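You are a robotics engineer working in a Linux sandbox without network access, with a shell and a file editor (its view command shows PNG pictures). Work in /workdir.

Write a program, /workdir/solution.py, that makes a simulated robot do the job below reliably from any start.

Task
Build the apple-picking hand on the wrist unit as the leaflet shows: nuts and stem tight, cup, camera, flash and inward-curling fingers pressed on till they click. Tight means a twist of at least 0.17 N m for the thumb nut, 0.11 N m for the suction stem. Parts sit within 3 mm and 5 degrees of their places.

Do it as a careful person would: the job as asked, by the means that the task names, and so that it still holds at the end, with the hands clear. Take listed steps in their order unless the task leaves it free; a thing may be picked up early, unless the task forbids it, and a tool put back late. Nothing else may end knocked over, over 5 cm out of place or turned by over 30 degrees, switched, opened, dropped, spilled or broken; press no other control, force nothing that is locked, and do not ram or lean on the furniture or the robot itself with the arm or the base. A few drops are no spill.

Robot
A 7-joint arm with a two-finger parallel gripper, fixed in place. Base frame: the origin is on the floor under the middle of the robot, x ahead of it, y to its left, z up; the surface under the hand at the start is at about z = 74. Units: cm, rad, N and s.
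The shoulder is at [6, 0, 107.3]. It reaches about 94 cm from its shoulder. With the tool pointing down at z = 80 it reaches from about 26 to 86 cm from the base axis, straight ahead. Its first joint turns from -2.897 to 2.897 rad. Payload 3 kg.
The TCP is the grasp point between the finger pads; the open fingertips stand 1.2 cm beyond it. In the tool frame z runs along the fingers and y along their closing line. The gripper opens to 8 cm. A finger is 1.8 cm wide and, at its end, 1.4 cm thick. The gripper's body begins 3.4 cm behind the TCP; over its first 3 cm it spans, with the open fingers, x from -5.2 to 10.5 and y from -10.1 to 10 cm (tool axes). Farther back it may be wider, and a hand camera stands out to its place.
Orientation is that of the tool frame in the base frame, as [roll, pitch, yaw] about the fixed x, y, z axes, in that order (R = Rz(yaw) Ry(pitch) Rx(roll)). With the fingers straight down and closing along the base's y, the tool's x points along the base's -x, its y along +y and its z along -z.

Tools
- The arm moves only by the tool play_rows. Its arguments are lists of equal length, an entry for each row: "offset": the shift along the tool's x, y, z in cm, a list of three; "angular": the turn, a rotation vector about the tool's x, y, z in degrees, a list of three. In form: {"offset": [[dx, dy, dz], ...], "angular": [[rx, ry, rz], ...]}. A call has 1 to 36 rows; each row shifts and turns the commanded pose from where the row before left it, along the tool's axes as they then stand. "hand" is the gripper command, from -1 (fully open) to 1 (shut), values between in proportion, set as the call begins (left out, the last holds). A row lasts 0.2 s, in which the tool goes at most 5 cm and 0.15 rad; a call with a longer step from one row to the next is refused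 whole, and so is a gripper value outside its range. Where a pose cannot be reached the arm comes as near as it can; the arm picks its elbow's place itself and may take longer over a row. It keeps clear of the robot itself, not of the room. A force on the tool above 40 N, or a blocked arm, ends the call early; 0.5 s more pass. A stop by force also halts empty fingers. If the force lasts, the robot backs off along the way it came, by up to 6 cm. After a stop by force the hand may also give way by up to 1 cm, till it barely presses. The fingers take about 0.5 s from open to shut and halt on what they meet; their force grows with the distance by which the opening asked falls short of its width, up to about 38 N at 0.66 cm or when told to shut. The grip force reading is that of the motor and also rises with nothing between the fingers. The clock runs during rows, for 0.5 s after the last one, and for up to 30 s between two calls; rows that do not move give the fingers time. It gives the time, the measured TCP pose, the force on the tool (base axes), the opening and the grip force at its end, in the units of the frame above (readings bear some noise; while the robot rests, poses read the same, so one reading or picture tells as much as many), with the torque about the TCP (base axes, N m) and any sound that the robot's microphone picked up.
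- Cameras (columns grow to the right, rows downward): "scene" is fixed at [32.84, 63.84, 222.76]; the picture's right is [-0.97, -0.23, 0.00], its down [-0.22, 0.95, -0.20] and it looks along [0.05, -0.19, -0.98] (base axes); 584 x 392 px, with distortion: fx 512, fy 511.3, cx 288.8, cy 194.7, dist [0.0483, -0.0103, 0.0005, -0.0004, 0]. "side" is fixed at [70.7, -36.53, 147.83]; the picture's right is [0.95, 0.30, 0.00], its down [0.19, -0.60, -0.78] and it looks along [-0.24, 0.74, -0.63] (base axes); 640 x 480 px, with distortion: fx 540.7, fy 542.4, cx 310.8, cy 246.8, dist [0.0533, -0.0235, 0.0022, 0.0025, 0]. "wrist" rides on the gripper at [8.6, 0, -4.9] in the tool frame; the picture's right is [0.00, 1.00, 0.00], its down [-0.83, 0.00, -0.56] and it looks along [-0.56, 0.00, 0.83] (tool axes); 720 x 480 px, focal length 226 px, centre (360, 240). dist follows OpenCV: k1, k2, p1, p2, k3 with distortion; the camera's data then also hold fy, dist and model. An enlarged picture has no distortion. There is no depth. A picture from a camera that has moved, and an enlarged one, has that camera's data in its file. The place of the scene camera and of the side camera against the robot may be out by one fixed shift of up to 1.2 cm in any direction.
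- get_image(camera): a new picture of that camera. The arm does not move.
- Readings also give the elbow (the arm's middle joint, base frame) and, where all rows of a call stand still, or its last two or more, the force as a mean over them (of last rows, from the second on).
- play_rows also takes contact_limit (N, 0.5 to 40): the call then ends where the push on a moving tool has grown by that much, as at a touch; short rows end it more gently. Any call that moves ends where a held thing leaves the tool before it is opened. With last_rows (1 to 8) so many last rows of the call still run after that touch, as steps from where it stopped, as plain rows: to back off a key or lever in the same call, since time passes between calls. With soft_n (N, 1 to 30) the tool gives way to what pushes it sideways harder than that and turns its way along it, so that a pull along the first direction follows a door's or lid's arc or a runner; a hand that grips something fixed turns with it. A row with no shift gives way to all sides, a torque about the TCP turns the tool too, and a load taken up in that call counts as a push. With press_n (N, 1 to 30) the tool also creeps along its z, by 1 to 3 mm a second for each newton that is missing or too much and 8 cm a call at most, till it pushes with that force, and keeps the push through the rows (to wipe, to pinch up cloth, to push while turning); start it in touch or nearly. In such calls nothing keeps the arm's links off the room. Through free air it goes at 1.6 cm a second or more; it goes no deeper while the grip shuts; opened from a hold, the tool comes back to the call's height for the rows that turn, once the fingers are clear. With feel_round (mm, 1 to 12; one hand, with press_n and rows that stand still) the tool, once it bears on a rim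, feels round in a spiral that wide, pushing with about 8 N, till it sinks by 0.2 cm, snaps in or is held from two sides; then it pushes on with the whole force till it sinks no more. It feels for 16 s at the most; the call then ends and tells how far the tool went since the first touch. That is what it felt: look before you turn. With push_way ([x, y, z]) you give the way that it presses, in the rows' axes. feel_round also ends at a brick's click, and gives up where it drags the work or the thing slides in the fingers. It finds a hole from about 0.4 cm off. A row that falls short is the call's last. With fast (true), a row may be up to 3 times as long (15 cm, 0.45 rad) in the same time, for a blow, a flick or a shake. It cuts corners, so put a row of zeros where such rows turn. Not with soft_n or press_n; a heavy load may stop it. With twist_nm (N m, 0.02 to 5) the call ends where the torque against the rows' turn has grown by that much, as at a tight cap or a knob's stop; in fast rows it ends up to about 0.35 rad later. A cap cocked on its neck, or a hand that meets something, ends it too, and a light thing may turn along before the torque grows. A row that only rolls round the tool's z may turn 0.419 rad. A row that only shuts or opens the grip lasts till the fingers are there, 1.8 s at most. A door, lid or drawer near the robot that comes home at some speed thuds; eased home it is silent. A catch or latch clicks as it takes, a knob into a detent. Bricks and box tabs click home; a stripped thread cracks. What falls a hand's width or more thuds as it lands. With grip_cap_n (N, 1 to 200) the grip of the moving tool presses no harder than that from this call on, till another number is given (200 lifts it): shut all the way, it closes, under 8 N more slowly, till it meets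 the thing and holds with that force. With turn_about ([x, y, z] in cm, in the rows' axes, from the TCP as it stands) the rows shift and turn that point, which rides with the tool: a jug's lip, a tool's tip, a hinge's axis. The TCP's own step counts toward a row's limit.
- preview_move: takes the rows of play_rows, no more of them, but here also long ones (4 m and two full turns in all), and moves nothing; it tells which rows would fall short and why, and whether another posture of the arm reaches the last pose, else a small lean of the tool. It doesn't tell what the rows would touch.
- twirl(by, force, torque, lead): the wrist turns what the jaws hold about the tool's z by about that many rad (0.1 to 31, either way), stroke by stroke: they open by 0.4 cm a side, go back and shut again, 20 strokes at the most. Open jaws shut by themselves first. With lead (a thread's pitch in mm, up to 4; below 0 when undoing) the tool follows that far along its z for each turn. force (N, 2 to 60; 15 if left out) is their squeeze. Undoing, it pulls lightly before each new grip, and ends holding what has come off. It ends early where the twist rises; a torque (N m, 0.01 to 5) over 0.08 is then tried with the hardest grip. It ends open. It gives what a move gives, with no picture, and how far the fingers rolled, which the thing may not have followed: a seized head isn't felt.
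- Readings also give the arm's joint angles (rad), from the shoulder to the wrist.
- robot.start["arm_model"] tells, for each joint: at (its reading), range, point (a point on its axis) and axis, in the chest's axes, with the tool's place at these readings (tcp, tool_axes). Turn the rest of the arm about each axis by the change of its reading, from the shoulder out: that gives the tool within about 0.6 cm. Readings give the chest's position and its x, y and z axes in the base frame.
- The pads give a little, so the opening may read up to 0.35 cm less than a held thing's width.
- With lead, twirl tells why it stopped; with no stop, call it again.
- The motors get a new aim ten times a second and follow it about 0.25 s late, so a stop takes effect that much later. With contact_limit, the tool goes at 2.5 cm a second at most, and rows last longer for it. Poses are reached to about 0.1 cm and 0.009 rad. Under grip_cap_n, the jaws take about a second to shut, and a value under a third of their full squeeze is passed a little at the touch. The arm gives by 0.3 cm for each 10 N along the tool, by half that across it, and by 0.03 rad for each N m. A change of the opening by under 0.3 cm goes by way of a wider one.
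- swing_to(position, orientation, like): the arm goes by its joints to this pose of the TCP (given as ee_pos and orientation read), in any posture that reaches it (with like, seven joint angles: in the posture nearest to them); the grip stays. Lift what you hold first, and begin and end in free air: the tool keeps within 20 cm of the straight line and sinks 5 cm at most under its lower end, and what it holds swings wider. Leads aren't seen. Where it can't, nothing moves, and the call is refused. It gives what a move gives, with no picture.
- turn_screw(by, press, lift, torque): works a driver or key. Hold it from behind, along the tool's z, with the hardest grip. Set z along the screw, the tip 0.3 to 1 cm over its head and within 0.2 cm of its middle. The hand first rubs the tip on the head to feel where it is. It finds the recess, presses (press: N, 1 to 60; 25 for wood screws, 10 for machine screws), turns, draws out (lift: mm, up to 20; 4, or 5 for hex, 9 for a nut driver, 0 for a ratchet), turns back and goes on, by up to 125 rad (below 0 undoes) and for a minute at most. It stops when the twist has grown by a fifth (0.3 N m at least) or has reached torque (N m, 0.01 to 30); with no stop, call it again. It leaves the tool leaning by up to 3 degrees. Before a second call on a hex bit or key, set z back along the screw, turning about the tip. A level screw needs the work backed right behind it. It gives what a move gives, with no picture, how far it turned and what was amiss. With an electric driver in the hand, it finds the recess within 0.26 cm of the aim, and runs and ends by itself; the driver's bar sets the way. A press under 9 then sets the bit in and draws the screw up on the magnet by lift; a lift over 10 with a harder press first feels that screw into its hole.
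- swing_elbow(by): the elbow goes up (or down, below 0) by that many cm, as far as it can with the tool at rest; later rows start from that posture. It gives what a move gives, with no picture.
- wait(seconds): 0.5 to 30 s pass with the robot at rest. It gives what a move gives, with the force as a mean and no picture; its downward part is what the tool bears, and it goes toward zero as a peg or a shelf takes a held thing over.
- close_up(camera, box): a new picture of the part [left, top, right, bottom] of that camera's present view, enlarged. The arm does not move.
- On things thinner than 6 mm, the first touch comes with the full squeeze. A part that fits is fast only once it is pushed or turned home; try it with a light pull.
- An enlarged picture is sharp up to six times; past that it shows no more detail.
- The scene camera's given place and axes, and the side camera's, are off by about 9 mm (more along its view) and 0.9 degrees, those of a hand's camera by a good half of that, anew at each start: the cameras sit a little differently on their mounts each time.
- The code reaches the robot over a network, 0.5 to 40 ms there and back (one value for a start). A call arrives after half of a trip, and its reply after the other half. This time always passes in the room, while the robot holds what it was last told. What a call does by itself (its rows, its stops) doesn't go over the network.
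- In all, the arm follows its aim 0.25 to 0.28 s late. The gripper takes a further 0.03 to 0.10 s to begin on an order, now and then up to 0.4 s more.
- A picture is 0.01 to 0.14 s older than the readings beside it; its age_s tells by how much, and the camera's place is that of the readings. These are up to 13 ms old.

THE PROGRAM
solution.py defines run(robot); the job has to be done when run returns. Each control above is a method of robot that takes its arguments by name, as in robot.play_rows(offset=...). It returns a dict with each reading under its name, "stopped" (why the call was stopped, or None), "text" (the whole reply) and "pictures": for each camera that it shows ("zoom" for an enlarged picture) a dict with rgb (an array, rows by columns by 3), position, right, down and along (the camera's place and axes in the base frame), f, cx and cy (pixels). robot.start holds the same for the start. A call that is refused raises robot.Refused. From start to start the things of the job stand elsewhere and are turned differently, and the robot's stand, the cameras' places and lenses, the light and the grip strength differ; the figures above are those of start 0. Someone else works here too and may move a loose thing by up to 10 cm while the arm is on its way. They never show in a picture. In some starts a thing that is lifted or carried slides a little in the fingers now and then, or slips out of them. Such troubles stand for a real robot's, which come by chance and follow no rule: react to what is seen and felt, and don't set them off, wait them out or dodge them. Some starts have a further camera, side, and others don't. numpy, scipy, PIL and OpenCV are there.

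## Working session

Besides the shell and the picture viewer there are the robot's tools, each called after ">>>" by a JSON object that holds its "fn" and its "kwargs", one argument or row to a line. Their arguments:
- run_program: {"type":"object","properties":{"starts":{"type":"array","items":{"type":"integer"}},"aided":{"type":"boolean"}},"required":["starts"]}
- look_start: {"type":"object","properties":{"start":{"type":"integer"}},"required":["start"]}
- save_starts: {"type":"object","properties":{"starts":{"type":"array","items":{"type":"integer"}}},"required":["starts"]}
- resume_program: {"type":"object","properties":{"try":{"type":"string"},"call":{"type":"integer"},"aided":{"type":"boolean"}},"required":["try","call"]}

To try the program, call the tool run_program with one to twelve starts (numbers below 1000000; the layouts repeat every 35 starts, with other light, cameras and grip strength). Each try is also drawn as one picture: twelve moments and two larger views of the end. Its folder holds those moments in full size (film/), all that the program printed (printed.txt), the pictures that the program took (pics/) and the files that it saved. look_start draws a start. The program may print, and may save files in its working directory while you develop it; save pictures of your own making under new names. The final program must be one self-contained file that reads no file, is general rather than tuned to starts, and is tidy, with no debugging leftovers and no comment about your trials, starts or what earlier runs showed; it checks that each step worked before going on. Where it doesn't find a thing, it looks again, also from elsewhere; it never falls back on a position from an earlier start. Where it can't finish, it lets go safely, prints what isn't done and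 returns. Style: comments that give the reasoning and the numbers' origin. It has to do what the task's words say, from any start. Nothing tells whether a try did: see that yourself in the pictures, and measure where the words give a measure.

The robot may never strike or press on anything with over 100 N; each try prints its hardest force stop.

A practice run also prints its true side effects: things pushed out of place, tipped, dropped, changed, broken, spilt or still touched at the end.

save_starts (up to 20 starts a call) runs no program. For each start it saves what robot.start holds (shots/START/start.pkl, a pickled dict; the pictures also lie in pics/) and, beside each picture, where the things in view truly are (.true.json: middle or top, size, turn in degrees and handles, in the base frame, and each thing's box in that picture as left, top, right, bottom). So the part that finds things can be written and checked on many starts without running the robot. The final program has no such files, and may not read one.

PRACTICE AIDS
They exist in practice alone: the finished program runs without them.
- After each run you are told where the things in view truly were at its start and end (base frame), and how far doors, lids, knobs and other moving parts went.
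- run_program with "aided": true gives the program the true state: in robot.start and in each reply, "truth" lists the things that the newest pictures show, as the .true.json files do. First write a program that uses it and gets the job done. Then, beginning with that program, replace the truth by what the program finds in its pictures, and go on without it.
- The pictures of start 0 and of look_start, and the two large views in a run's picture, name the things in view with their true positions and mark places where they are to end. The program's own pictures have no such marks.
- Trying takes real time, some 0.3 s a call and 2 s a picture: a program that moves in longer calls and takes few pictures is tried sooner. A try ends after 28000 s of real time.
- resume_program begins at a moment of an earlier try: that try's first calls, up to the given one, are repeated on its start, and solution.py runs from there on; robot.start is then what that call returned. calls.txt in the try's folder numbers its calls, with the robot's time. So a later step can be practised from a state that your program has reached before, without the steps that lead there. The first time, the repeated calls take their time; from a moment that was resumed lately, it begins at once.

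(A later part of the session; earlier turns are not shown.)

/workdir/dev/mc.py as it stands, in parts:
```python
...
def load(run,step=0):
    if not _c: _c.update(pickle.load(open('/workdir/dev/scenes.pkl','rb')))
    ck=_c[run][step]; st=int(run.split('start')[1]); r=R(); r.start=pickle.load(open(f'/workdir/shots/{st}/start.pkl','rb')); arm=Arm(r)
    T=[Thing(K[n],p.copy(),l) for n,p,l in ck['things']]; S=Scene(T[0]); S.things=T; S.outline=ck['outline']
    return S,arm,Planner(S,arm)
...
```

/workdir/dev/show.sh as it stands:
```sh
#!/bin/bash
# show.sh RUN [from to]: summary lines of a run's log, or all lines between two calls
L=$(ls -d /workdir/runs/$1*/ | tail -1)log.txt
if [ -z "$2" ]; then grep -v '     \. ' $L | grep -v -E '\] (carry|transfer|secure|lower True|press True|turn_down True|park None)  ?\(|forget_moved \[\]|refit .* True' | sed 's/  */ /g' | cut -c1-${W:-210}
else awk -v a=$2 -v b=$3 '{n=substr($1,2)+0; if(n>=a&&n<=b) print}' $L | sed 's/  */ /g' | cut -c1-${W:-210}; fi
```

```bash
cd /workdir && W=260 dev/show.sh 019_start14 808 820; sed -n '816,822p' runs/019_start14/calls.txt | cut -c1-600
```

```text
[808 1137/1581] . wait seco=0.5 -> [-0.03 0.01 11.95] y-56.8 t0.1 F [ 2.71 -0.9 0.05] Tz 0.12 w 2.27 q7 0.12 
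[809 1137/1582] . play offs=1 -> [-0.01 -0.01 11.95] y-60.0 t0.0 F [-0.5 -1. -0.3] Tz 0.16 w 2.29 q7 0.17 
[810 1142/1583] . wait seco=0.5 -> [-0.01 -0.01 11.95] y-60.0 t0.0 F [-0.23 -1.33 0.22] Tz 0.19 w 2.29 q7 0.17 
[811 1142/1584] . wait seco=0.5 -> [-0.01 -0.01 11.95] y-60.0 t0.0 F [-0.25 -1.99 0.32] Tz 0.16 w 2.29 q7 0.17 
[812 1142/1585] . wait seco=0.5 -> [-0.01 -0.01 11.95] y-60.0 t0.0 F [-0.3 -1.73 0.04] Tz 0.10 w 2.29 q7 0.17 
[813 1142/1586] . wait seco=0.5 -> [-0.01 -0.01 11.95] y-60.0 t0.0 F [-0.45 -1.92 -0.29] Tz 0.16 w 2.29 q7 0.17 
[813 1142/1586] tighten 0.1525 (0s)
[814 1142/1587] . play offs=4 hand=0.21 -> [-0.04 -0. 11.95] y-60.5 t0.0 F [-0.04 -0.48 0.01] Tz -0.01 w 3.19 q7 0.18 
[815 1148/1588] . play offs=1 cont=5 -> [-0.09 0.01 15.96] y-60.5 t0.0 F [0.4 0.3 0.4] Tz 0.03 w 3.19 q7 0.15 
[815 1150/1588] turn_down True (0s)
[816 1150/1589] measure suction stem h=0.11 [-0.07 0.09 9.65] y134.0 t0.0 d=[0.01 0.11 0. ] 0.89/1.0 (0s)
[816 1150/1589] secure (1s)
[816 1150/1590] next_plan == suction cup from [-36.04 8.98 0. ] y45.0 t0.0 grasp [0. 0. 2.4] lean 0/0 cost 0.1+0.0+0.0 open 5.2 laden 1 to [ 0. 0. 11.84] y135.0 t0.0 (0s)
[817 1150/1591] . play offs=10 hand=-0.3 -> [-10.71 2.69 13.47] y-44.9 t0.2 F [-0.1 -0.5 0.6] Tz -0.02 w 5.20 q7 0.16 
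[817 1152/1591] take TROUBLE stopped while travelling: the arm falls short
[817 1152/1591] transfer TROUBLE stopped while travelling: the arm falls short
[817 1152/1591] next_plan == suction cup from [-36.04 8.98 0. ] y165.0 t0.0 grasp [0. 0. 2.4] lean 0/0 cost 0.1+0.0+0.0 open 5.2 laden 1 to [ 0. 0. 11.84] y135.0 t0.0 (0s)
[818 1152/1592] . play offs=7 hand=-0.3 -> [-10.71 2.67 13.47] y-44.8 t0.3 F [0.3 0.2 0.4] Tz -0.01 w 5.20 q7 0.16 
[818 1153/1592] take TROUBLE stopped while travelling: the arm falls short
[818 1153/1592] transfer TROUBLE stopped while travelling: the arm falls short
[818 1153/1592] next_plan == suction cup from [-36.04 8.98 0. ] y165.0 t0.0 grasp [0. 0. 2.4] lean 0/0 cost 0.1+0.0+0.0 open 5.2 laden 1 to [ 0. 0. 11.84] y135.0 t0.0 (0s)
[819 1153/1593] . play offs=7 hand=-0.3 -> [-10.71 2.67 13.47] y-44.8 t0.3 F [-0.2 -0.4 0.3] Tz -0.01 w 5.20 q7 0.16 
[819 1154/1593] take TROUBLE stopped while travelling: the arm falls short
[819 1154/1593] transfer TROUBLE stopped while travelling: the arm falls short
[819 1154/1593] next_plan == suction cup from [-36.04 8.98 0. ] y165.0 t0.0 grasp [0. 0. 2.4] lean 0/0 cost 0.1+0.0+0.0 open 5.2 laden 1 to [ 0. 0. 11.84] y135.0 t0.0 (0s)
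[820 1154/1594] . play offs=7 hand=-0.3 -> [-10.71 2.67 13.47] y-44.8 t0.3 F [-0.1 1.1 -0.1] Tz 0.01 w 5.20 q7 0.16 
[820 1155/1594] take TROUBLE stopped while travelling: the arm falls short
[820 1155/1594] transfer TROUBLE stopped while travelling: the arm falls short
[820 1155/1594] next_plan == suction cup from [-36.04 8.98 0. ] y165.0 t0.0 grasp [0. 0. 2.4] lean 0/0 cost 0.1+0.0+0.0 open 5.2 laden 1 to [ 0. 0. 11.84] y135.0 t0.0 (0s)
816 1149.9 s close_up
817 1151.9 s play_rows
818 1153.0 s play_rows
819 1154.0 s play_rows
820 1155.0 s play_rows
821 1156.2 s play_rows
822 1157.2 s play_rows
```

```bash
cd /workdir && W=200 dev/show.sh 019_start19 200 420 | cut -c1-170 | head -150
```

```text
[200 337/516] . play offs=4 -> [14. 2.54 14.52] y0.1 t0.1 F [-0.4 -0.3 -1.9] Tz -0.03 w 2.39 q7 -1.67 
[201 339/518] . play offs=4 -> [ 4.27 2.54 14.62] y-14.5 t0.2 F [-0.2 0.6 -0.7] Tz 0.03 w 2.39 q7 -1.28 
[202 340/519] . play offs=1 cont=5 -> [ 4.34 2.48 13.03] y-15.0 t0.2 F [ 0.3 -0.1 -0.2] Tz 0.02 w 2.39 q7 -1.27 
[203 341/521] hold thumb nut foot [-0.13 -0. 0.03] turn [-0. -0.41 0. ] 0.52/1.0 0.78/1.0
[203 341/521] carry (0s)
[204 341/522] . play offs=1 cont=5 -> [ 4.15 2.35 12.62] y-15.0 t0.6 F [-0.3 0.3 0.6] Tz 0.01 w 2.39 q7 -1.26 
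[205 342/523] . play offs=1 cont=5 -> [ 4.23 2.39 12.34] y-15.0 t0.6 F [ 0.4 -0.1 -0.2] Tz 0.03 w 2.39 q7 -1.26 
[206 343/523] . play offs=1 cont=5 -> [ 4.34 2.34 11.85] y-15.0 t0.7 F [1. 0. 0.] Tz 0.01 w 2.39 q7 -1.26 
[207 344/525] . play offs=10 cont=4 -> [ 4.26 2.33 11.48] y-15.0 t0.7 F [0.4 0.7 1.1] Tz 0.00 w 2.39 q7 -1.25 STOP stopped in row 6: contact 
[208 346/526] . play offs=1 -> [ 4.26 2.33 11.48] y-15.0 t0.6 F [-0.3 0.2 -0.2] Tz 0.02 w 2.39 q7 -1.25 
[209 346/528] . play offs=7 cont=8 -> [ 4.17 2.38 10.78] y-14.9 t0.6 F [-1.2 2.6 4.5] Tz -0.01 w 2.35 q7 -1.25 
[209 348/528] lower True (0s)
[210 348/529] . play offs=1 -> [ 4.17 2.38 10.78] y-14.9 t0.6 F [ 1.9 2.5 -0.9] Tz -0.02 w 2.35 q7 -1.25 
[211 349/531] . play offs=4 hand=0.19 -> [ 4.17 2.38 10.78] y-14.9 t0.6 F [ 0.15 -0.01 0.03] Tz -0.01 w 3.25 q7 -1.25 
[212 351/532] . play offs=1 cont=5 -> [ 4.14 2.36 14.83] y-14.9 t0.6 F [-0.4 0.1 0.5] Tz -0.01 w 3.25 q7 -1.26 
[212 353/532] transfer (1s)
[213 353/534] measure thumb nut h=0.63 [4.16 2.39 8.66] y164.2 t0.0 d=[-0. -0.01 0.63] 0.80/1.0 (0s)
[214 353/536] . play offs=15 hand=0.19 -> [ 4.26 2.36 13.65] y94.9 t0.2 F [-0.4 -0.4 -0.4] Tz 0.05 w 3.25 q7 -3.01 
[215 357/537] . play offs=1 cont=5 -> [ 4.12 2.36 12.93] y94.8 t0.2 F [-0.7 -0.5 0.1] Tz 0.01 w 3.25 q7 -3.00 
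[216 358/538] . play offs=1 cont=5 -> [ 4.12 2.34 12.19] y94.7 t0.0 F [-0.5 -0.1 -0.2] Tz 0.01 w 3.25 q7 -3.00 
[217 359/538] . play offs=1 cont=5 -> [ 4.14 2.44 11.57] y94.6 t0.0 F [-0.4 0.7 0.2] Tz 0.00 w 3.25 q7 -2.99 
[218 360/540] . play offs=5 grip=8 hand=1.0 -> [ 4.18 2.45 11.55] y94.6 t0.0 F [ 1.47 -0.93 0.13] Tz 0.01 w 2.39 q7 -2.99 
[219 362/546] . play offs=12 twis=0.06 -> [ 4.13 2.37 11.45] y172.3 t0.1 F [-1.1 -2.8 2.2] Tz 0.02 w 2.37 q7 1.47 
[220 365/548] . play offs=15 hand=0.19 -> [ 4.18 2.42 11.42] y97.6 t0.3 F [-0.3 0. -1. ] Tz 0.01 w 3.24 q7 -3.02 
[221 370/550] . play offs=5 grip=8 hand=1.0 -> [ 4.18 2.42 11.42] y97.4 t0.1 F [-0.14 0.03 -0.11] Tz 0.04 w 2.40 q7 -3.03 
[222 372/554] . play offs=13 twis=0.06 -> [ 4.17 2.4 11.34] y172.4 t0.1 F [-3.4 -2.6 2.3] Tz -0.01 w 2.36 q7 1.47 
[223 375/557] . play offs=15 hand=0.19 -> [ 4.08 2.46 11.3 ] y98.2 t0.2 F [-0.5 0.2 -0.1] Tz 0.00 w 3.28 q7 -3.03 
[224 379/559] . play offs=5 grip=8 hand=1.0 -> [ 4.15 2.46 11.29] y97.9 t0.2 F [ 1.68 -0.87 0.01] Tz 0.02 w 2.39 q7 -3.02 
[225 382/563] . play offs=13 twis=0.06 -> [ 4.14 2.38 11.17] y173.7 t0.1 F [ 0.7 -0.6 2.6] Tz 0.00 w 2.37 q7 1.45 
[226 385/565] . play offs=15 hand=0.19 -> [ 4.2 2.46 11.16] y98.0 t0.2 F [0.4 0.2 0.2] Tz 0.04 w 3.27 q7 -3.03 
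[227 388/567] . play offs=5 grip=8 hand=1.0 -> [ 4.19 2.47 11.15] y97.9 t0.2 F [ 0.02 -0.07 0. ] Tz 0.02 w 2.39 q7 -3.03 
[228 391/570] . play offs=13 twis=0.06 -> [ 4.14 2.39 11.07] y173.3 t0.1 F [-0.8 -2.4 0.4] Tz 0.03 w 2.43 q7 1.46 
[229 394/573] . play offs=15 hand=0.19 -> [ 4.14 2.39 10.98] y98.4 t0.0 F [-0.1 0.4 -0.2] Tz 0.02 w 3.19 q7 -3.03 
[230 398/575] . play offs=5 grip=8 hand=1.0 -> [ 4.18 2.39 10.99] y98.0 t0.1 F [ 1.45 -0.87 -0.15] Tz -0.01 w 2.42 q7 -3.03 
[231 400/579] . play offs=13 twis=0.06 -> [ 4.18 2.39 10.89] y173.7 t0.2 F [-0.2 -2.6 0.3] Tz -0.01 w 2.40 q7 1.44 
[232 403/581] . play offs=15 hand=0.19 -> [ 4.09 2.47 10.86] y97.3 t0.3 F [-0.3 0.5 0.9] Tz 0.02 w 3.21 q7 -3.01 
[233 407/584] . play offs=5 grip=8 hand=1.0 -> [ 4.2 2.41 10.87] y97.2 t0.1 F [-0.01 -0.4 -0.17] Tz -0.02 w 2.45 q7 -3.01 
[234 409/590] . play offs=13 twis=0.06 -> [ 4.17 2.39 10.75] y173.7 t0.2 F [-2. -1.4 0.1] Tz -0.03 w 2.45 q7 1.45 
[235 412/592] . play offs=15 hand=0.19 -> [ 4.18 2.39 10.77] y97.9 t0.1 F [0.3 0. 0. ] Tz -0.02 w 3.25 q7 -3.03 
[236 416/595] . play offs=5 grip=8 hand=1.0 -> [ 4.18 2.41 10.72] y97.9 t0.1 F [ 1.27 -0.79 0.04] Tz 0.03 w 2.46 q7 -3.03 
[237 418/601] . play offs=13 twis=0.06 -> [ 4.19 2.36 10.64] y173.4 t0.2 F [ 3.6 -1.6 0.2] Tz -0.05 w 2.46 q7 1.46 
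[238 421/604] . play offs=15 hand=0.19 -> [ 4.14 2.42 10.57] y98.5 t0.0 F [ 0.2 -0.1 0. ] Tz 0.01 w 3.28 q7 -3.03 
[239 425/606] . play offs=5 grip=8 hand=1.0 -> [ 4.17 2.43 10.6 ] y98.2 t0.0 F [ 0.21 -0.21 -0.13] Tz 0.01 w 2.49 q7 -3.03 
[240 427/611] . play offs=13 twis=0.06 -> [ 4.17 2.43 10.57] y-89.5 t0.1 F [-0.4 -1.7 -0.2] Tz -0.07 w 2.37 q7 -0.07 STOP stopped in row 10: the torque grew by the amount
[241 430/612] . play offs=4 hand=0.19 -> [ 4.09 2.44 10.6 ] y-60.2 t0.0 F [-0.1 0.2 0.5] Tz -0.03 w 3.28 q7 -0.53 
[242 432/615] . play offs=5 grip=200 hand=1.0 -> [ 4.13 2.44 10.59] y-60.3 t0.0 F [ 0.31 -0.24 0.03] Tz -0.04 w 2.38 q7 -0.53 
[243 433/616] . play offs=1 -> [ 4.14 2.44 10.59] y-63.8 t0.0 F [-0.2 0.3 -0.1] Tz 0.08 w 2.38 q7 -0.47 
[244 434/617] . play offs=1 -> [ 4.14 2.44 10.59] y-67.1 t0.0 F [0.4 0.9 0.5] Tz 0.08 w 2.38 q7 -0.42 
[245 435/618] . play offs=1 -> [ 4.15 2.45 10.59] y-70.6 t0.0 F [-0.9 0.3 -0.4] Tz 0.16 w 2.38 q7 -0.36 
[246 436/619] . play offs=1 -> [ 4.15 2.45 10.59] y-73.8 t0.1 F [ 3.1 2.6 -0.3] Tz 0.14 w 2.38 q7 -0.31 
[247 436/620] . play offs=1 -> [ 4.16 2.44 10.59] y-77.4 t0.1 F [ 0.2 -0.2 0.5] Tz 0.16 w 2.38 q7 -0.26 
[248 437/622] . play offs=1 -> [ 4.17 2.45 10.59] y-80.6 t0.1 F [ 0.2 -1.3 -0.6] Tz 0.27 w 2.38 q7 -0.21 
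[249 438/623] . wait seco=0.5 -> [ 4.17 2.45 10.59] y-80.8 t0.1 F [ 0.22 -0.37 0.19] Tz 0.07 w 2.38 q7 -0.20 
[250 438/625] . wait seco=0.5 -> [ 4.17 2.45 10.59] y-81.0 t0.1 F [ 0.27 -0.61 -0.08] Tz 0.00 w 2.38 q7 -0.20 
[251 438/626] . wait seco=0.5 -> [ 4.17 2.45 10.59] y-81.0 t0.1 F [0.27 0.04 0.4 ] Tz 0.00 w 2.38 q7 -0.20 
[252 438/627] . wait seco=0.5 -> [ 4.17 2.45 10.59] y-81.0 t0.1 F [ 0.17 -0.14 -0.01] Tz 0.00 w 2.38 q7 -0.20 
[253 438/628] . play offs=1 -> [ 4.17 2.41 10.59] y-84.0 t0.2 F [ 1.8 0.8 -0.4] Tz 0.17 w 2.39 q7 -0.15 
[254 443/629] . play offs=1 -> [ 4.17 2.39 10.59] y-87.4 t0.2 F [-1.6 -0.4 -0.2] Tz 0.28 w 2.40 q7 -0.10 
[255 444/632] . wait seco=0.5 -> [ 4.17 2.39 10.59] y-87.8 t0.2 F [-0.43 -0.1 0.08] Tz 0.06 w 2.40 q7 -0.09 
[256 444/633] . wait seco=0.5 -> [ 4.17 2.39 10.59] y-87.9 t0.2 F [-0.25 -0.37 0.09] Tz 0.08 w 2.40 q7 -0.09 
[257 444/634] . wait seco=0.5 -> [ 4.17 2.39 10.59] y-87.9 t0.2 F [ 0.35 0.12 -0.09] Tz 0.05 w 2.40 q7 -0.09 
[258 444/635] . wait seco=0.5 -> [ 4.17 2.39 10.59] y-87.9 t0.2 F [-0.1 0.09 0.16] Tz 0.08 w 2.40 q7 -0.09 
[259 444/637] . play offs=1 -> [ 4.17 2.4 10.59] y-91.0 t0.2 F [ 1.2 0.2 -0.1] Tz 0.23 w 2.41 q7 -0.04 
[260 449/638] . wait seco=0.5 -> [ 4.17 2.4 10.59] y-91.2 t0.2 F [0.47 0.08 0.09] Tz 0.15 w 2.41 q7 -0.04 
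[261 449/640] . wait seco=0.5 -> [ 4.18 2.39 10.59] y-91.3 t0.2 F [0.47 0.14 0.2 ] Tz 0.03 w 2.41 q7 -0.04 
[262 449/641] . wait seco=0.5 -> [ 4.18 2.39 10.58] y-91.3 t0.2 F [ 0.46 0.33 -0.04] Tz 0.04 w 2.41 q7 -0.04 
[263 449/642] . wait seco=0.5 -> [ 4.18 2.39 10.58] y-91.3 t0.2 F [0.3 0.41 0.05] Tz 0.05 w 2.41 q7 -0.04 
[264 449/643] . play offs=1 -> [ 4.18 2.39 10.58] y-94.5 t0.2 F [-0.2 -0.1 0. ] Tz 0.22 w 2.44 q7 0.01 
[265 454/645] . wait seco=0.5 -> [ 4.18 2.39 10.58] y-94.8 t0.2 F [ 0.17 -0.11 0.26] Tz 0.19 w 2.44 q7 0.02 
[266 454/646] . wait seco=0.5 -> [ 4.18 2.39 10.58] y-94.8 t0.2 F [ 0.01 -0.33 0.15] Tz 0.05 w 2.44 q7 0.02 
[267 454/648] . wait seco=0.5 -> [ 4.18 2.39 10.58] y-94.9 t0.2 F [-0.07 -0.13 0.38] Tz 0.04 w 2.44 q7 0.02 
[268 454/649] . wait seco=0.5 -> [ 4.18 2.39 10.58] y-94.9 t0.2 F [ 0.01 -0.48 0.06] Tz -0.07 w 2.44 q7 0.02 
[269 454/650] . play offs=1 -> [ 4.18 2.39 10.58] y-98.1 t0.2 F [-0.7 -0.7 0.7] Tz 0.18 w 2.44 q7 0.07 
[270 458/651] . play offs=1 -> [ 4.17 2.4 10.58] y-101.6 t0.2 F [-0.1 -0.8 0.2] Tz 0.16 w 2.44 q7 0.12 
[271 459/652] . play offs=1 -> [ 4.18 2.41 10.59] y-105.0 t0.2 F [ 0.5 -0.2 0.4] Tz 0.08 w 2.36 q7 0.18 
[272 460/653] . play offs=1 -> [ 4.19 2.4 10.59] y-108.5 t0.2 F [0.4 0.2 1.1] Tz -0.02 w 2.37 q7 0.23 
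[273 461/655] . play offs=1 -> [ 4.19 2.41 10.59] y-112.2 t0.2 F [0.7 0.5 0.1] Tz 0.06 w 2.33 q7 0.29 
[274 462/656] . play offs=1 -> [ 4.19 2.42 10.59] y-114.9 t0.2 F [ 0.8 -0.5 1. ] Tz 0.29 w 2.33 q7 0.34 
[275 462/657] . wait seco=0.5 -> [ 4.19 2.42 10.59] y-115.3 t0.2 F [ 0.13 -0.13 0.72] Tz 0.19 w 2.32 q7 0.34 
[276 462/659] . wait seco=0.5 -> [ 4.19 2.42 10.59] y-115.4 t0.2 F [-0.12 -0.15 0.18] Tz -0.02 w 2.32 q7 0.34 
[277 462/661] . wait seco=0.5 -> [ 4.19 2.42 10.59] y-115.4 t0.2 F [-0.45 -0.34 0.47] Tz 0.11 w 2.33 q7 0.34 
[278 462/662] . wait seco=0.5 -> [ 4.19 2.42 10.59] y-115.4 t0.2 F [ 0.24 -0.36 0.42] Tz -0.11 w 2.33 q7 0.34 
[279 462/663] . play offs=1 -> [ 4.19 2.42 10.59] y-118.4 t0.3 F [ 0.2 0. -0.6] Tz 0.38 w 2.33 q7 0.39 
[280 467/667] . wait seco=0.5 -> [ 4.19 2.42 10.59] y-118.8 t0.3 F [-0.46 -0.18 0.68] Tz 0.16 w 2.33 q7 0.39 
[281 467/669] . wait seco=0.5 -> [ 4.2 2.41 10.59] y-118.9 t0.3 F [-0.08 -0.1 0.31] Tz 0.03 w 2.33 q7 0.39 
[282 467/671] . wait seco=0.5 -> [ 4.2 2.41 10.59] y-118.9 t0.2 F [-0.22 0. 0.56] Tz 0.19 w 2.33 q7 0.39 
[283 467/673] . wait seco=0.5 -> [ 4.19 2.42 10.59] y-118.9 t0.2 F [0.32 0.2 0.64] Tz 0.01 w 2.33 q7 0.39 
[284 467/674] . play offs=1 -> [ 4.21 2.42 10.59] y-121.8 t0.2 F [ 0.8 -0.2 -0.1] Tz 0.43 w 2.33 q7 0.44 
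[285 472/676] . wait seco=0.5 -> [ 4.21 2.42 10.59] y-122.3 t0.2 F [0.1 0. 0.71] Tz 0.18 w 2.33 q7 0.45 
[286 472/677] . wait seco=0.5 -> [ 4.21 2.42 10.59] y-122.4 t0.2 F [ 0.4 -0.04 0.91] Tz 0.13 w 2.33 q7 0.45 
[287 472/679] . wait seco=0.5 -> [ 4.21 2.42 10.59] y-122.4 t0.1 F [ 0.16 -0.28 0.31] Tz 0.00 w 2.33 q7 0.45 
[288 472/681] . wait seco=0.5 -> [ 4.21 2.42 10.59] y-122.4 t0.1 F [ 0.25 -0.22 0.51] Tz 0.05 w 2.33 q7 0.45 
[289 472/682] . play offs=1 -> [ 4.21 2.42 10.59] y-125.3 t0.1 F [-0.2 -0.4 0.8] Tz 0.37 w 2.33 q7 0.50 
[290 477/684] . wait seco=0.5 -> [ 4.21 2.42 10.59] y-125.7 t0.1 F [ 0.17 -0.37 0.34] Tz 0.30 w 2.33 q7 0.50 
[291 477/686] . wait seco=0.5 -> [ 4.21 2.42 10.59] y-125.8 t0.1 F [-0.21 -0.11 0.53] Tz 0.08 w 2.33 q7 0.51 
[292 477/687] . wait seco=0.5 -> [ 4.21 2.42 10.59] y-125.8 t0.1 F [-0.11 0.05 0.6 ] Tz 0.04 w 2.33 q7 0.51 
[293 477/689] . wait seco=0.5 -> [ 4.21 2.42 10.59] y-125.8 t0.1 F [-0.01 -0.28 0.62] Tz 0.20 w 2.33 q7 0.51 
[294 477/690] . play offs=1 -> [ 4.21 2.42 10.59] y-128.6 t0.1 F [-0.7 -1.7 0.7] Tz 0.28 w 2.36 q7 0.55 
[295 482/692] . wait seco=0.5 -> [ 4.21 2.42 10.59] y-128.9 t0.1 F [ 0.29 -0.34 0.49] Tz 0.19 w 2.36 q7 0.56 
[296 482/693] . wait seco=0.5 -> [ 4.21 2.42 10.59] y-128.9 t0.1 F [ 0.21 -0.05 0.61] Tz 0.17 w 2.36 q7 0.56 
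[297 482/695] . wait seco=0.5 -> [ 4.21 2.42 10.59] y-128.9 t0.1 F [ 0.06 -0.15 0.63] Tz 0.19 w 2.36 q7 0.56 
[298 482/697] . wait seco=0.5 -> [ 4.21 2.42 10.59] y-128.9 t0.1 F [-0.22 -0.12 0.48] Tz 0.19 w 2.36 q7 0.56 
[299 482/698] . play offs=1 -> [ 4.23 2.44 10.57] y-132.2 t0.1 F [ 0. 0.3 -0.3] Tz 0.34 w 2.38 q7 0.61 
[300 487/699] . wait seco=0.5 -> [ 4.22 2.43 10.57] y-132.5 t0.1 F [ 0.03 -0.04 0.39] Tz 0.09 w 2.38 q7 0.61 
[301 487/700] . wait seco=0.5 -> [ 4.22 2.43 10.57] y-132.5 t0.1 F [-0.04 -0.18 0.39] Tz 0.17 w 2.38 q7 0.61 
[302 487/702] . wait seco=0.5 -> [ 4.22 2.43 10.57] y-132.5 t0.1 F [-0.06 0. 0.11] Tz 0.20 w 2.38 q7 0.61 
[303 487/703] . wait seco=0.5 -> [ 4.22 2.43 10.57] y-132.5 t0.1 F [ 0.01 -0.46 0.54] Tz 0.13 w 2.38 q7 0.61 
[304 487/704] . play offs=1 -> [ 4.24 2.43 10.57] y-136.0 t0.3 F [0.5 0.6 0.4] Tz 0.14 w 2.42 q7 0.66 
[305 492/707] . play offs=1 -> [ 4.24 2.43 10.57] y-139.2 t0.2 F [ 0.7 -0.7 0.7] Tz 0.18 w 2.44 q7 0.71 
[306 493/708] . play offs=1 -> [ 4.24 2.42 10.57] y-142.6 t0.2 F [ 0. -0.5 -0.1] Tz 0.15 w 2.44 q7 0.77 
[307 493/709] . play offs=1 -> [ 4.24 2.43 10.57] y-146.3 t0.2 F [ 2.3 -1.5 0.3] Tz 0.12 w 2.44 q7 0.83 
[308 494/710] . play offs=1 -> [ 4.19 2.38 10.62] y-150.0 t0.2 F [ 2.1 -1.6 -1.5] Tz 0.09 w 2.41 q7 0.89 
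[309 495/711] . play offs=1 -> [ 4.22 2.41 10.62] y-153.1 t0.0 F [ 0.2 -4. 0.6] Tz 0.04 w 2.37 q7 0.94 
[310 496/713] . play offs=1 -> [ 4.22 2.39 10.62] y-156.8 t0.0 F [ 1. -0.7 -0.1] Tz 0.01 w 2.34 q7 0.99 
[311 496/714] . play offs=1 -> [ 4.24 2.41 10.57] y-159.9 t0.1 F [-1.9 -3.8 2. ] Tz 0.14 w 2.34 q7 1.04 
[312 497/715] . play offs=1 -> [ 4.2 2.39 10.57] y-163.3 t0.1 F [ 0.6 -2.6 1.2] Tz 0.31 w 2.34 q7 1.10 
[313 498/717] . wait seco=0.5 -> [ 4.2 2.39 10.57] y-163.5 t0.1 F [ 1.68 -2.02 0.43] Tz 0.22 w 2.34 q7 1.10 
[314 498/719] . wait seco=0.5 -> [ 4.19 2.39 10.57] y-163.6 t0.1 F [ 2.29 -1.96 0.43] Tz 0.16 w 2.34 q7 1.10 
[315 498/721] . wait seco=0.5 -> [ 4.19 2.39 10.57] y-163.6 t0.0 F [ 1.91 -1.86 0.65] Tz 0.17 w 2.34 q7 1.10 
[316 498/722] . wait seco=0.5 -> [ 4.19 2.39 10.57] y-163.6 t0.1 F [ 2.05 -1.71 0.35] Tz 0.12 w 2.34 q7 1.10 
[317 498/724] . play offs=1 -> [ 4.17 2.37 10.59] y-166.5 t0.0 F [1. 0. 0.] Tz 0.29 w 2.32 q7 1.15 
[318 503/725] . wait seco=0.5 -> [ 4.17 2.37 10.59] y-166.8 t0.0 F [-1.03 0.66 0.43] Tz 0.18 w 2.31 q7 1.16 
[319 503/726] . wait seco=0.5 -> [ 4.17 2.37 10.59] y-166.9 t0.0 F [-1.35 0.79 0.57] Tz 0.14 w 2.31 q7 1.16 
[320 503/728] . wait seco=0.5 -> [ 4.17 2.37 10.59] y-166.9 t0.0 F [-1.54 0.69 0.71] Tz 0.12 w 2.31 q7 1.16 
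[321 503/730] . wait seco=0.5 -> [ 4.17 2.37 10.59] y-166.9 t0.0 F [-1.2 0.61 0.54] Tz 0.10 w 2.31 q7 1.16 
[322 503/731] . play offs=1 -> [ 4.17 2.37 10.59] y-170.0 t0.0 F [-0.6 1.1 -0.4] Tz 0.22 w 2.39 q7 1.19 
[323 508/732] . wait seco=0.5 -> [ 4.17 2.37 10.59] y-170.2 t0.0 F [-0.08 0.29 0.43] Tz 0.15 w 2.39 q7 1.20 
[324 508/734] . wait seco=0.5 -> [ 4.17 2.37 10.58] y-170.2 t0.0 F [-0.14 -0.01 0.11] Tz 0.13 w 2.39 q7 1.20 
[325 508/736] . wait seco=0.5 -> [ 4.17 2.37 10.58] y-170.2 t0.0 F [0.28 0.02 0.49] Tz 0.09 w 2.39 q7 1.20 
[326 508/737] . wait seco=0.5 -> [ 4.17 2.37 10.58] y-170.2 t0.0 F [-0.35 -0.19 0.66] Tz 0.09 w 2.39 q7 1.20 
[327 508/738] . play offs=1 -> [ 4.14 2.37 10.58] y-173.5 t0.0 F [-1. 0.3 1.4] Tz 0.28 w 2.40 q7 1.25 
[328 513/740] . wait seco=0.5 -> [ 4.14 2.37 10.58] y-173.8 t0.0 F [-0.07 0.32 0.63] Tz 0.08 w 2.39 q7 1.25 
[329 513/742] . wait seco=0.5 -> [ 4.14 2.37 10.58] y-173.8 t0.0 F [-0.38 0.54 0.51] Tz 0.11 w 2.39 q7 1.25 
[330 513/743] . wait seco=0.5 -> [ 4.14 2.37 10.58] y-173.8 t0.0 F [-0.96 0.37 0.49] Tz 0.11 w 2.39 q7 1.25 
[331 513/745] . wait seco=0.5 -> [ 4.14 2.37 10.58] y-173.9 t0.0 F [-0.55 0.88 0.52] Tz 0.07 w 2.39 q7 1.25 
[332 513/746] . play offs=1 -> [ 4.15 2.38 10.58] y-177.0 t0.0 F [0.8 0.3 0.3] Tz 0.21 w 2.42 q7 1.30 
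[333 518/749] . wait seco=0.5 -> [ 4.15 2.38 10.58] y-177.3 t0.0 F [-0.33 0.27 0.73] Tz 0.10 w 2.42 q7 1.31 
[334 518/751] . wait seco=0.5 -> [ 4.14 2.37 10.58] y-177.3 t0.0 F [-0.26 -0.07 0.67] Tz 0.08 w 2.42 q7 1.31 
[335 518/752] . wait seco=0.5 -> [ 4.14 2.37 10.58] y-177.4 t0.0 F [ 0.24 -0.08 0.89] Tz 0.03 w 2.42 q7 1.31 
[336 518/754] . wait seco=0.5 -> [ 4.14 2.37 10.58] y-177.4 t0.0 F [0.07 0.07 0.56] Tz 0.05 w 2.42 q7 1.31 
[337 518/755] . play offs=1 -> [ 4.19 2.38 10.58] y179.3 t0.0 F [-1.9 1.4 0.8] Tz 0.12 w 2.42 q7 1.36 
[338 523/756] . play offs=1 -> [ 4.24 2.37 10.58] y176.1 t0.0 F [ 0.9 -0.6 -0.7] Tz 0.16 w 2.41 q7 1.41 
[339 524/758] . play offs=1 -> [ 4.23 2.37 10.59] y172.5 t0.2 F [ 0.1 -2.2 0.2] Tz 0.11 w 2.40 q7 1.47 
[340 524/759] . play offs=1 -> [ 4.23 2.37 10.59] y168.9 t0.2 F [-0.6 0.4 -0.5] Tz 0.04 w 2.40 q7 1.52 
[341 525/760] . play offs=1 -> [ 4.25 2.35 10.61] y165.3 t0.1 F [-1.2 -1.7 0. ] Tz -0.01 w 2.37 q7 1.58 
[342 526/762] . play offs=1 -> [ 4.2 2.36 10.61] y162.5 t0.0 F [-1.5 -3. 0.8] Tz 0.19 w 2.37 q7 1.62 
[343 526/763] . play offs=1 -> [ 4.17 2.39 10.59] y159.2 t0.2 F [-3.6 -4.2 1.6] Tz 0.40 w 2.37 q7 1.68 
[344 527/765] . wait seco=0.5 -> [ 4.17 2.39 10.59] y158.8 t0.1 F [-2.33 -2.96 0.93] Tz 0.23 w 2.37 q7 1.68 
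[345 527/767] . wait seco=0.5 -> [ 4.17 2.39 10.59] y158.7 t0.1 F [-2.55 -3.29 0.8 ] Tz 0.15 w 2.37 q7 1.69 
[346 527/768] . wait seco=0.5 -> [ 4.17 2.39 10.59] y158.7 t0.1 F [-2.83 -3.69 0.86] Tz 0.07 w 2.37 q7 1.69 
```

View /workdir/runs/019_start14/film.png

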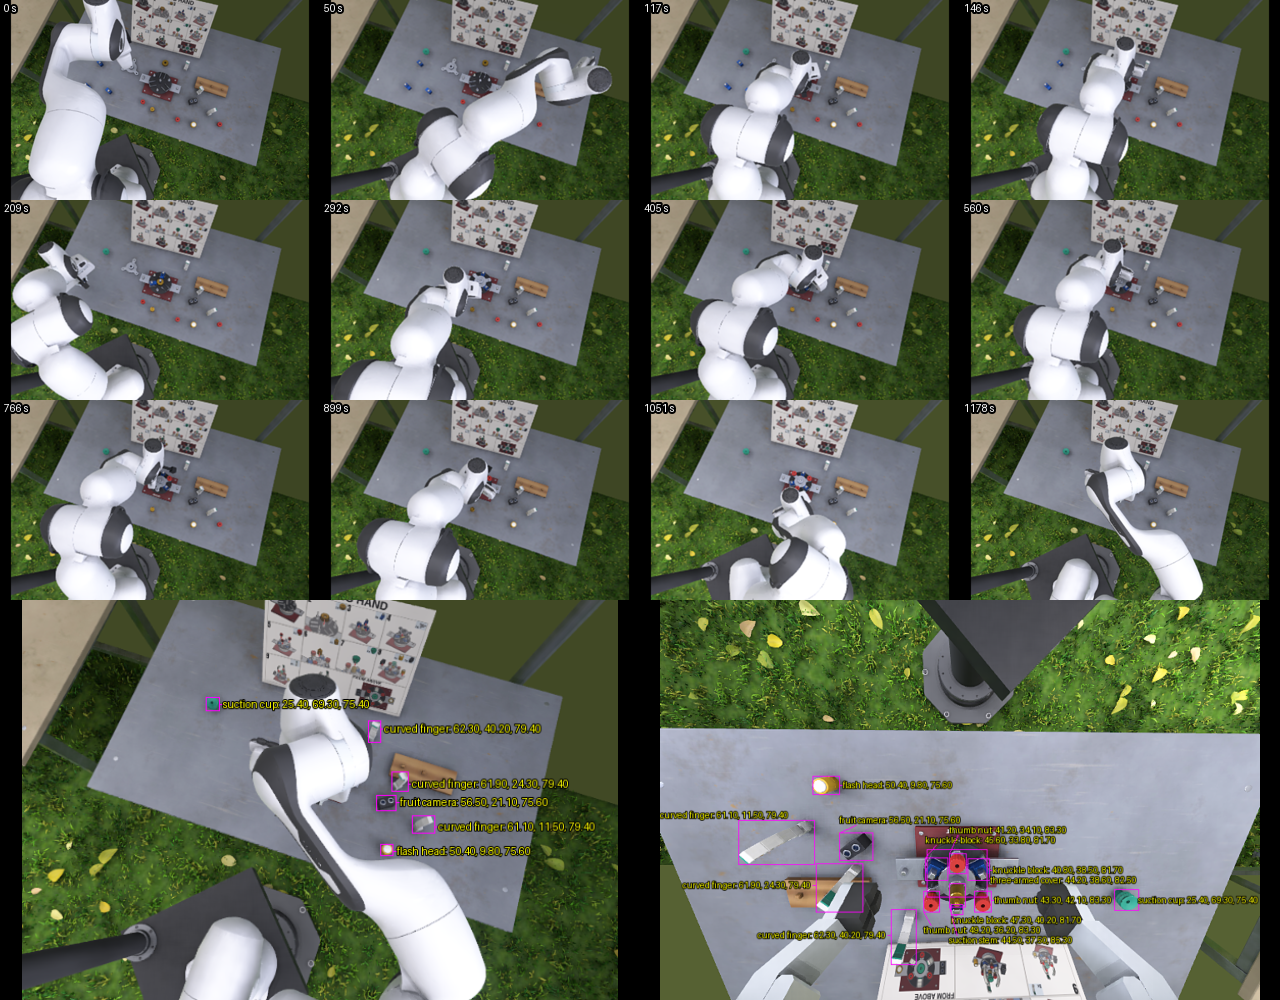

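```bash
cd /workdir && ls runs/019_start14 runs/019_start14/film | head -40; python3 - <<'E'
import pickle
d=pickle.load(open('shots/14/start.pkl','rb'))
print(d['text'][:1500]); print({k:v for k,v in d['arm_model'].items()})
E
```

```text
runs/019_start14:
calls.txt
dev.pkl
film
film.png
log.txt
pics
printed.txt
solution.py

runs/019_start14/film:
00_0s.png
01_50s.png
02_117s.png
03_146s.png
04_209s.png
05_292s.png
06_405s.png
07_560s.png
08_766s.png
09_899s.png
10_1051s.png
11_1178s.png
time_s: 0.0
ee_pos: [30.96, 46.64, 111.11]
orientation: [-3.141, 0.0, 3.141]
contact_force: [0.1, -0.3, 1.0]
wrist_torque: [-0.03, -0.01, 0.02]
grip_width: 7.99
finger_force: 0.0
joint angles: [1.049, -0.084, 0.031, 2.063, 0.003, 1.162, 1.077]
elbow: [8.55, 4.69, 139.52]
chest position: [-0.01, -0.01, 107.28]
chest axes: [[1.0, 0.0, 0.0], [0.0, 1.0, 0.0], [0.0, 0.0, 1.0]]
{'at': [1.04807, -0.08378, 0.03054, 2.06298, 0.00279, 1.16221, 1.07757], 'range': [[-2.86234, 2.86234], [-1.72788, 1.72788], [-2.86234, 2.86234], [0.10472, 3.03687], [-2.86234, 2.86234], [-0.57596, 3.12414], [-3.64774, 2.07694]], 'point': [[6.0, 0.0, 0.0], [6.0, 0.0, 0.0], [4.68, -2.29, 31.49], [8.56, 4.96, 32.18], [26.78, 38.89, 24.5], [26.78, 38.89, 24.5], [30.95, 46.64, 13.8]], 'axis': [[0.0, 0.0, 1.0], [-0.8665, 0.4992, 0.0], [-0.0418, -0.0725, 0.9965], [-0.8813, 0.4726, -0.0026], [0.4346, 0.8083, -0.3972], [-0.8808, 0.4735, -0.0001], [0.0001, 0.0, -1.0]], 'slides': [False, False, False, False, False, False, False], 'tcp': [30.95, 46.64, 3.8], 'tool_axes': [[-1.0, 0.0, -0.0001], [0.0, 1.0, 0.0], [0.0001, 0.0, -1.0]]}
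```

```bash
cd /workdir && python3 - <<'E'
from PIL import Image
ims=[Image.open(f'runs/019_start14/film/{n}.png') for n in ('09_899s','10_1051s','11_1178s')]
w,h=ims[0].size; print(w,h)
M=Image.new('RGB',(w*3,h))
for i,m in enumerate(ims): M.paste(m,(i*w,0))
M.save('/tmp/m.png')
E
W=200 dev/show.sh 019_start14 735 770 | cut -c1-200
```

```text
640 400
[735 1028/1478] . wait seco=0.5 -> [ 0.01 -4.85 10.53] y120.6 t0.4 F [-0.58 -0.7 3.49] Tz 0.02 w 2.40 q7 1.90 
[735 1028/1478] tighten 0.1975 (0s)
[736 1028/1480] . play offs=4 hand=0.19 -> [ 0.02 -4.86 10.53] y120.6 t0.4 F [ 0.12 -0.24 0.1 ] Tz -0.03 w 3.19 q7 1.90 
[737 1035/1481] . play offs=1 cont=5 -> [ 0.02 -4.87 14.46] y120.6 t0.4 F [-0.1 0.3 0.1] Tz -0.02 w 3.19 q7 1.96 
[737 1037/1481] turn_down True (1s)
[738 1037/1482] measure thumb nut h=-0.04 [-0.04 -4.77 8.03] y132.3 t0.0 d=[-0. 0.05 0. ] 0.84/1.0 (0s)
[738 1037/1482] secure (1s)
[738 1037/1483] next_plan == suction stem from [ 0.4 -14.5 0. ] y45.0 t0.0 grasp [0. 0. 2.4] lean 0/0 cost 0.7+2.0+0.0 open 4.0 laden 1 to [ 0. 0. 10.05] y135.0 t0.0 (1s)
[739 1037/1487] . play offs=26 hand=0.01 -> [ 0.3 -14.47 13.48] y-44.8 t0.3 F [ 0.6 -0.2 0. ] Tz -0.01 w 4.01 q7 -0.50 
[740 1044/1488] forget_moved [] 0.82/1.0 (0s)
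[741 1044/1490] . play offs=2 cont=5 -> [ 0.39 -14.48 6.19] y-44.9 t0.1 F [ 0.3 0.3 -0.2] Tz 0.02 w 4.01 q7 -0.19 
[742 1047/1492] refit suction stem True [0.02 0.06 0. ] 0.0 0.87/1.0
[743 1047/1493] . play offs=1 cont=5 -> [ 0.42 -14.48 5.12] y-44.9 t0.1 F [-0.1 0.4 0.4] Tz 0.01 w 4.01 q7 -0.11 
[744 1048/1494] . play offs=1 cont=5 -> [ 0.43 -14.56 3.73] y-44.9 t0.1 F [0.2 0.4 0. ] Tz -0.02 w 4.01 q7 -0.02 
[745 1049/1494] . play offs=1 cont=5 -> [ 0.34 -14.45 2.46] y-44.9 t0.1 F [ 0.4 0.6 -1.2] Tz -0.03 w 4.01 q7 0.05 
[746 1051/1496] . play offs=4 grip=200 hand=1.0 -> [ 0.34 -14.45 2.44] y-44.9 t0.1 F [-0.06 -0.32 -0.3 ] Tz -0.01 w 2.36 q7 0.05 
[748 1052/1501] . play offs=1 cont=5 -> [ 0.36 -14.42 6.49] y-44.9 t0.1 F [-0.6 -0.6 -0.7] Tz 0.02 w 2.36 q7 -0.04 
[748 1055/1501] take vs plan [-0.02 -0.01 0.04] [0. 0. 0.] bias [ 0.11 0. -0.06] [0. 0.3 0. ] 0.86/1.0 0.89/1.0 (1s)
[749 1055/1502] . play offs=4 -> [ 0.44 -14.48 14.92] y-44.9 t0.1 F [ 0.7 0.6 -0.8] Tz 0.02 w 2.36 q7 -0.23 
[750 1056/1504] . play offs=5 -> [ 0.01 -0.14 14.8 ] y-44.9 t0.1 F [ 0.5 -0.4 -1.3] Tz 0.00 w 2.36 q7 -0.26 
[751 1058/1505] . play offs=1 cont=5 -> [-0.03 -0.14 14.66] y-44.9 t0.1 F [-0.4 -0.8 -0.8] Tz -0.01 w 2.36 q7 -0.26 
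[752 1058/1507] hold suction stem foot [0. 0. 0.] turn [0. 0. 0.] 0.85/1.0
[752 1058/1507] carry (0s)
[753 1058/1508] . play offs=1 cont=5 -> [-0.01 0.13 14.41] y-44.9 t0.2 F [-0.1 1. -0.9] Tz 0.01 w 2.36 q7 -0.24 
[754 1059/1509] . play offs=1 cont=5 -> [ 0.01 0.03 13.94] y-44.8 t0.1 F [-0.4 0.5 -1.2] Tz -0.02 w 2.36 q7 -0.24 
[755 1060/1510] . play offs=1 cont=5 -> [-0.02 0.03 13.5 ] y-44.9 t0.1 F [ 0.5 -0.2 -1. ] Tz -0.01 w 2.36 q7 -0.22 
[756 1061/1512] . play offs=9 cont=4 -> [-0.06 0.01 12.54] y-44.9 t0.1 F [0. 0.7 0.8] Tz 0.05 w 2.36 q7 -0.17 STOP stopped in row 9: contact 
[756 1063/1512] lower True (0s)
[757 1063/1513] . play offs=1 -> [-0.06 0.01 12.54] y-44.8 t0.2 F [ 0. 5.3 -3.3] Tz 0.03 w 2.36 q7 -0.17 
[758 1064/1514] . play offs=4 hand=0.01 -> [-0.06 0.01 12.54] y-44.9 t0.1 F [-0.02 0.06 0.06] Tz 0.01 w 3.92 q7 -0.17 
[759 1066/1516] . play offs=1 cont=5 -> [-0.06 -0.08 16.47] y-44.9 t0.1 F [-0.3 0.4 -0.8] Tz 0.01 w 3.92 q7 -0.21 
[759 1068/1516] transfer (1s)
[760 1068/1517] measure suction stem h=0.5 [-0. -0.01 10.15] y134.2 t0.0 d=[-0.01 -0. 0.5 ] 0.89/1.0 (0s)
[761 1068/1520] . play offs=19 hand=0.21 -> [ 0.01 0.03 15.86] y98.1 t0.4 F [ 0.4 -0.6 -0.9] Tz 0.02 w 3.16 q7 -2.56 
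[762 1073/1521] . play offs=1 cont=5 -> [-0.02 0.01 14.68] y98.3 t0.1 F [ 0.1 -0.4 0.5] Tz 0.00 w 3.16 q7 -2.55 
[763 1074/1521] . play offs=1 cont=5 -> [ 0.01 0.03 13.56] y98.3 t0.1 F [-0.2 -0.3 0.9] Tz -0.01 w 3.16 q7 -2.55 
[764 1075/1522] . play offs=1 cont=5 -> [-0.01 -0. 12.41] y98.3 t0.1 F [-0.1 0.8 -0.1] Tz 0.01 w 3.16 q7 -2.54 
[765 1076/1524] . play offs=5 grip=8 hand=1.0 -> [-0.04 -0.01 12.4 ] y98.2 t0.1 F [-0.17 0.02 -0.04] Tz -0.03 w 2.38 q7 -2.54 
[766 1078/1527] . play offs=11 twis=0.06 -> [-0.03 -0. 12.28] y-158.3 t0.1 F [-0.1 0.9 0.7] Tz -0.05 w 2.37 q7 1.72 
[767 1081/1529] . play offs=15 hand=0.21 -> [ 0.05 -0.01 12.23] y141.5 t0.2 F [ 0.1 -0.8 -0.1] Tz -0.04 w 3.17 q7 -3.27 
[768 1084/1531] . play offs=5 grip=8 hand=1.0 -> [ 0. -0.02 12.23] y141.0 t0.2 F [-0.13 -0.17 0.08] Tz -0.02 w 2.37 q7 -3.25 
[769 1087/1534] . play offs=13 twis=0.06 -> [-0.09 -0.02 12.16] y-156.3 t0.2 F [-0.2 0.6 0. ] Tz 0.00 w 2.35 q7 1.73 
[770 1090/1537] . play offs=15 hand=0.21 -> [ 0.05 -0.04 12.15] y144.3 t0.1 F [0.3 0.5 0.3] Tz 0.00 w 3.17 q7 -3.31 
```

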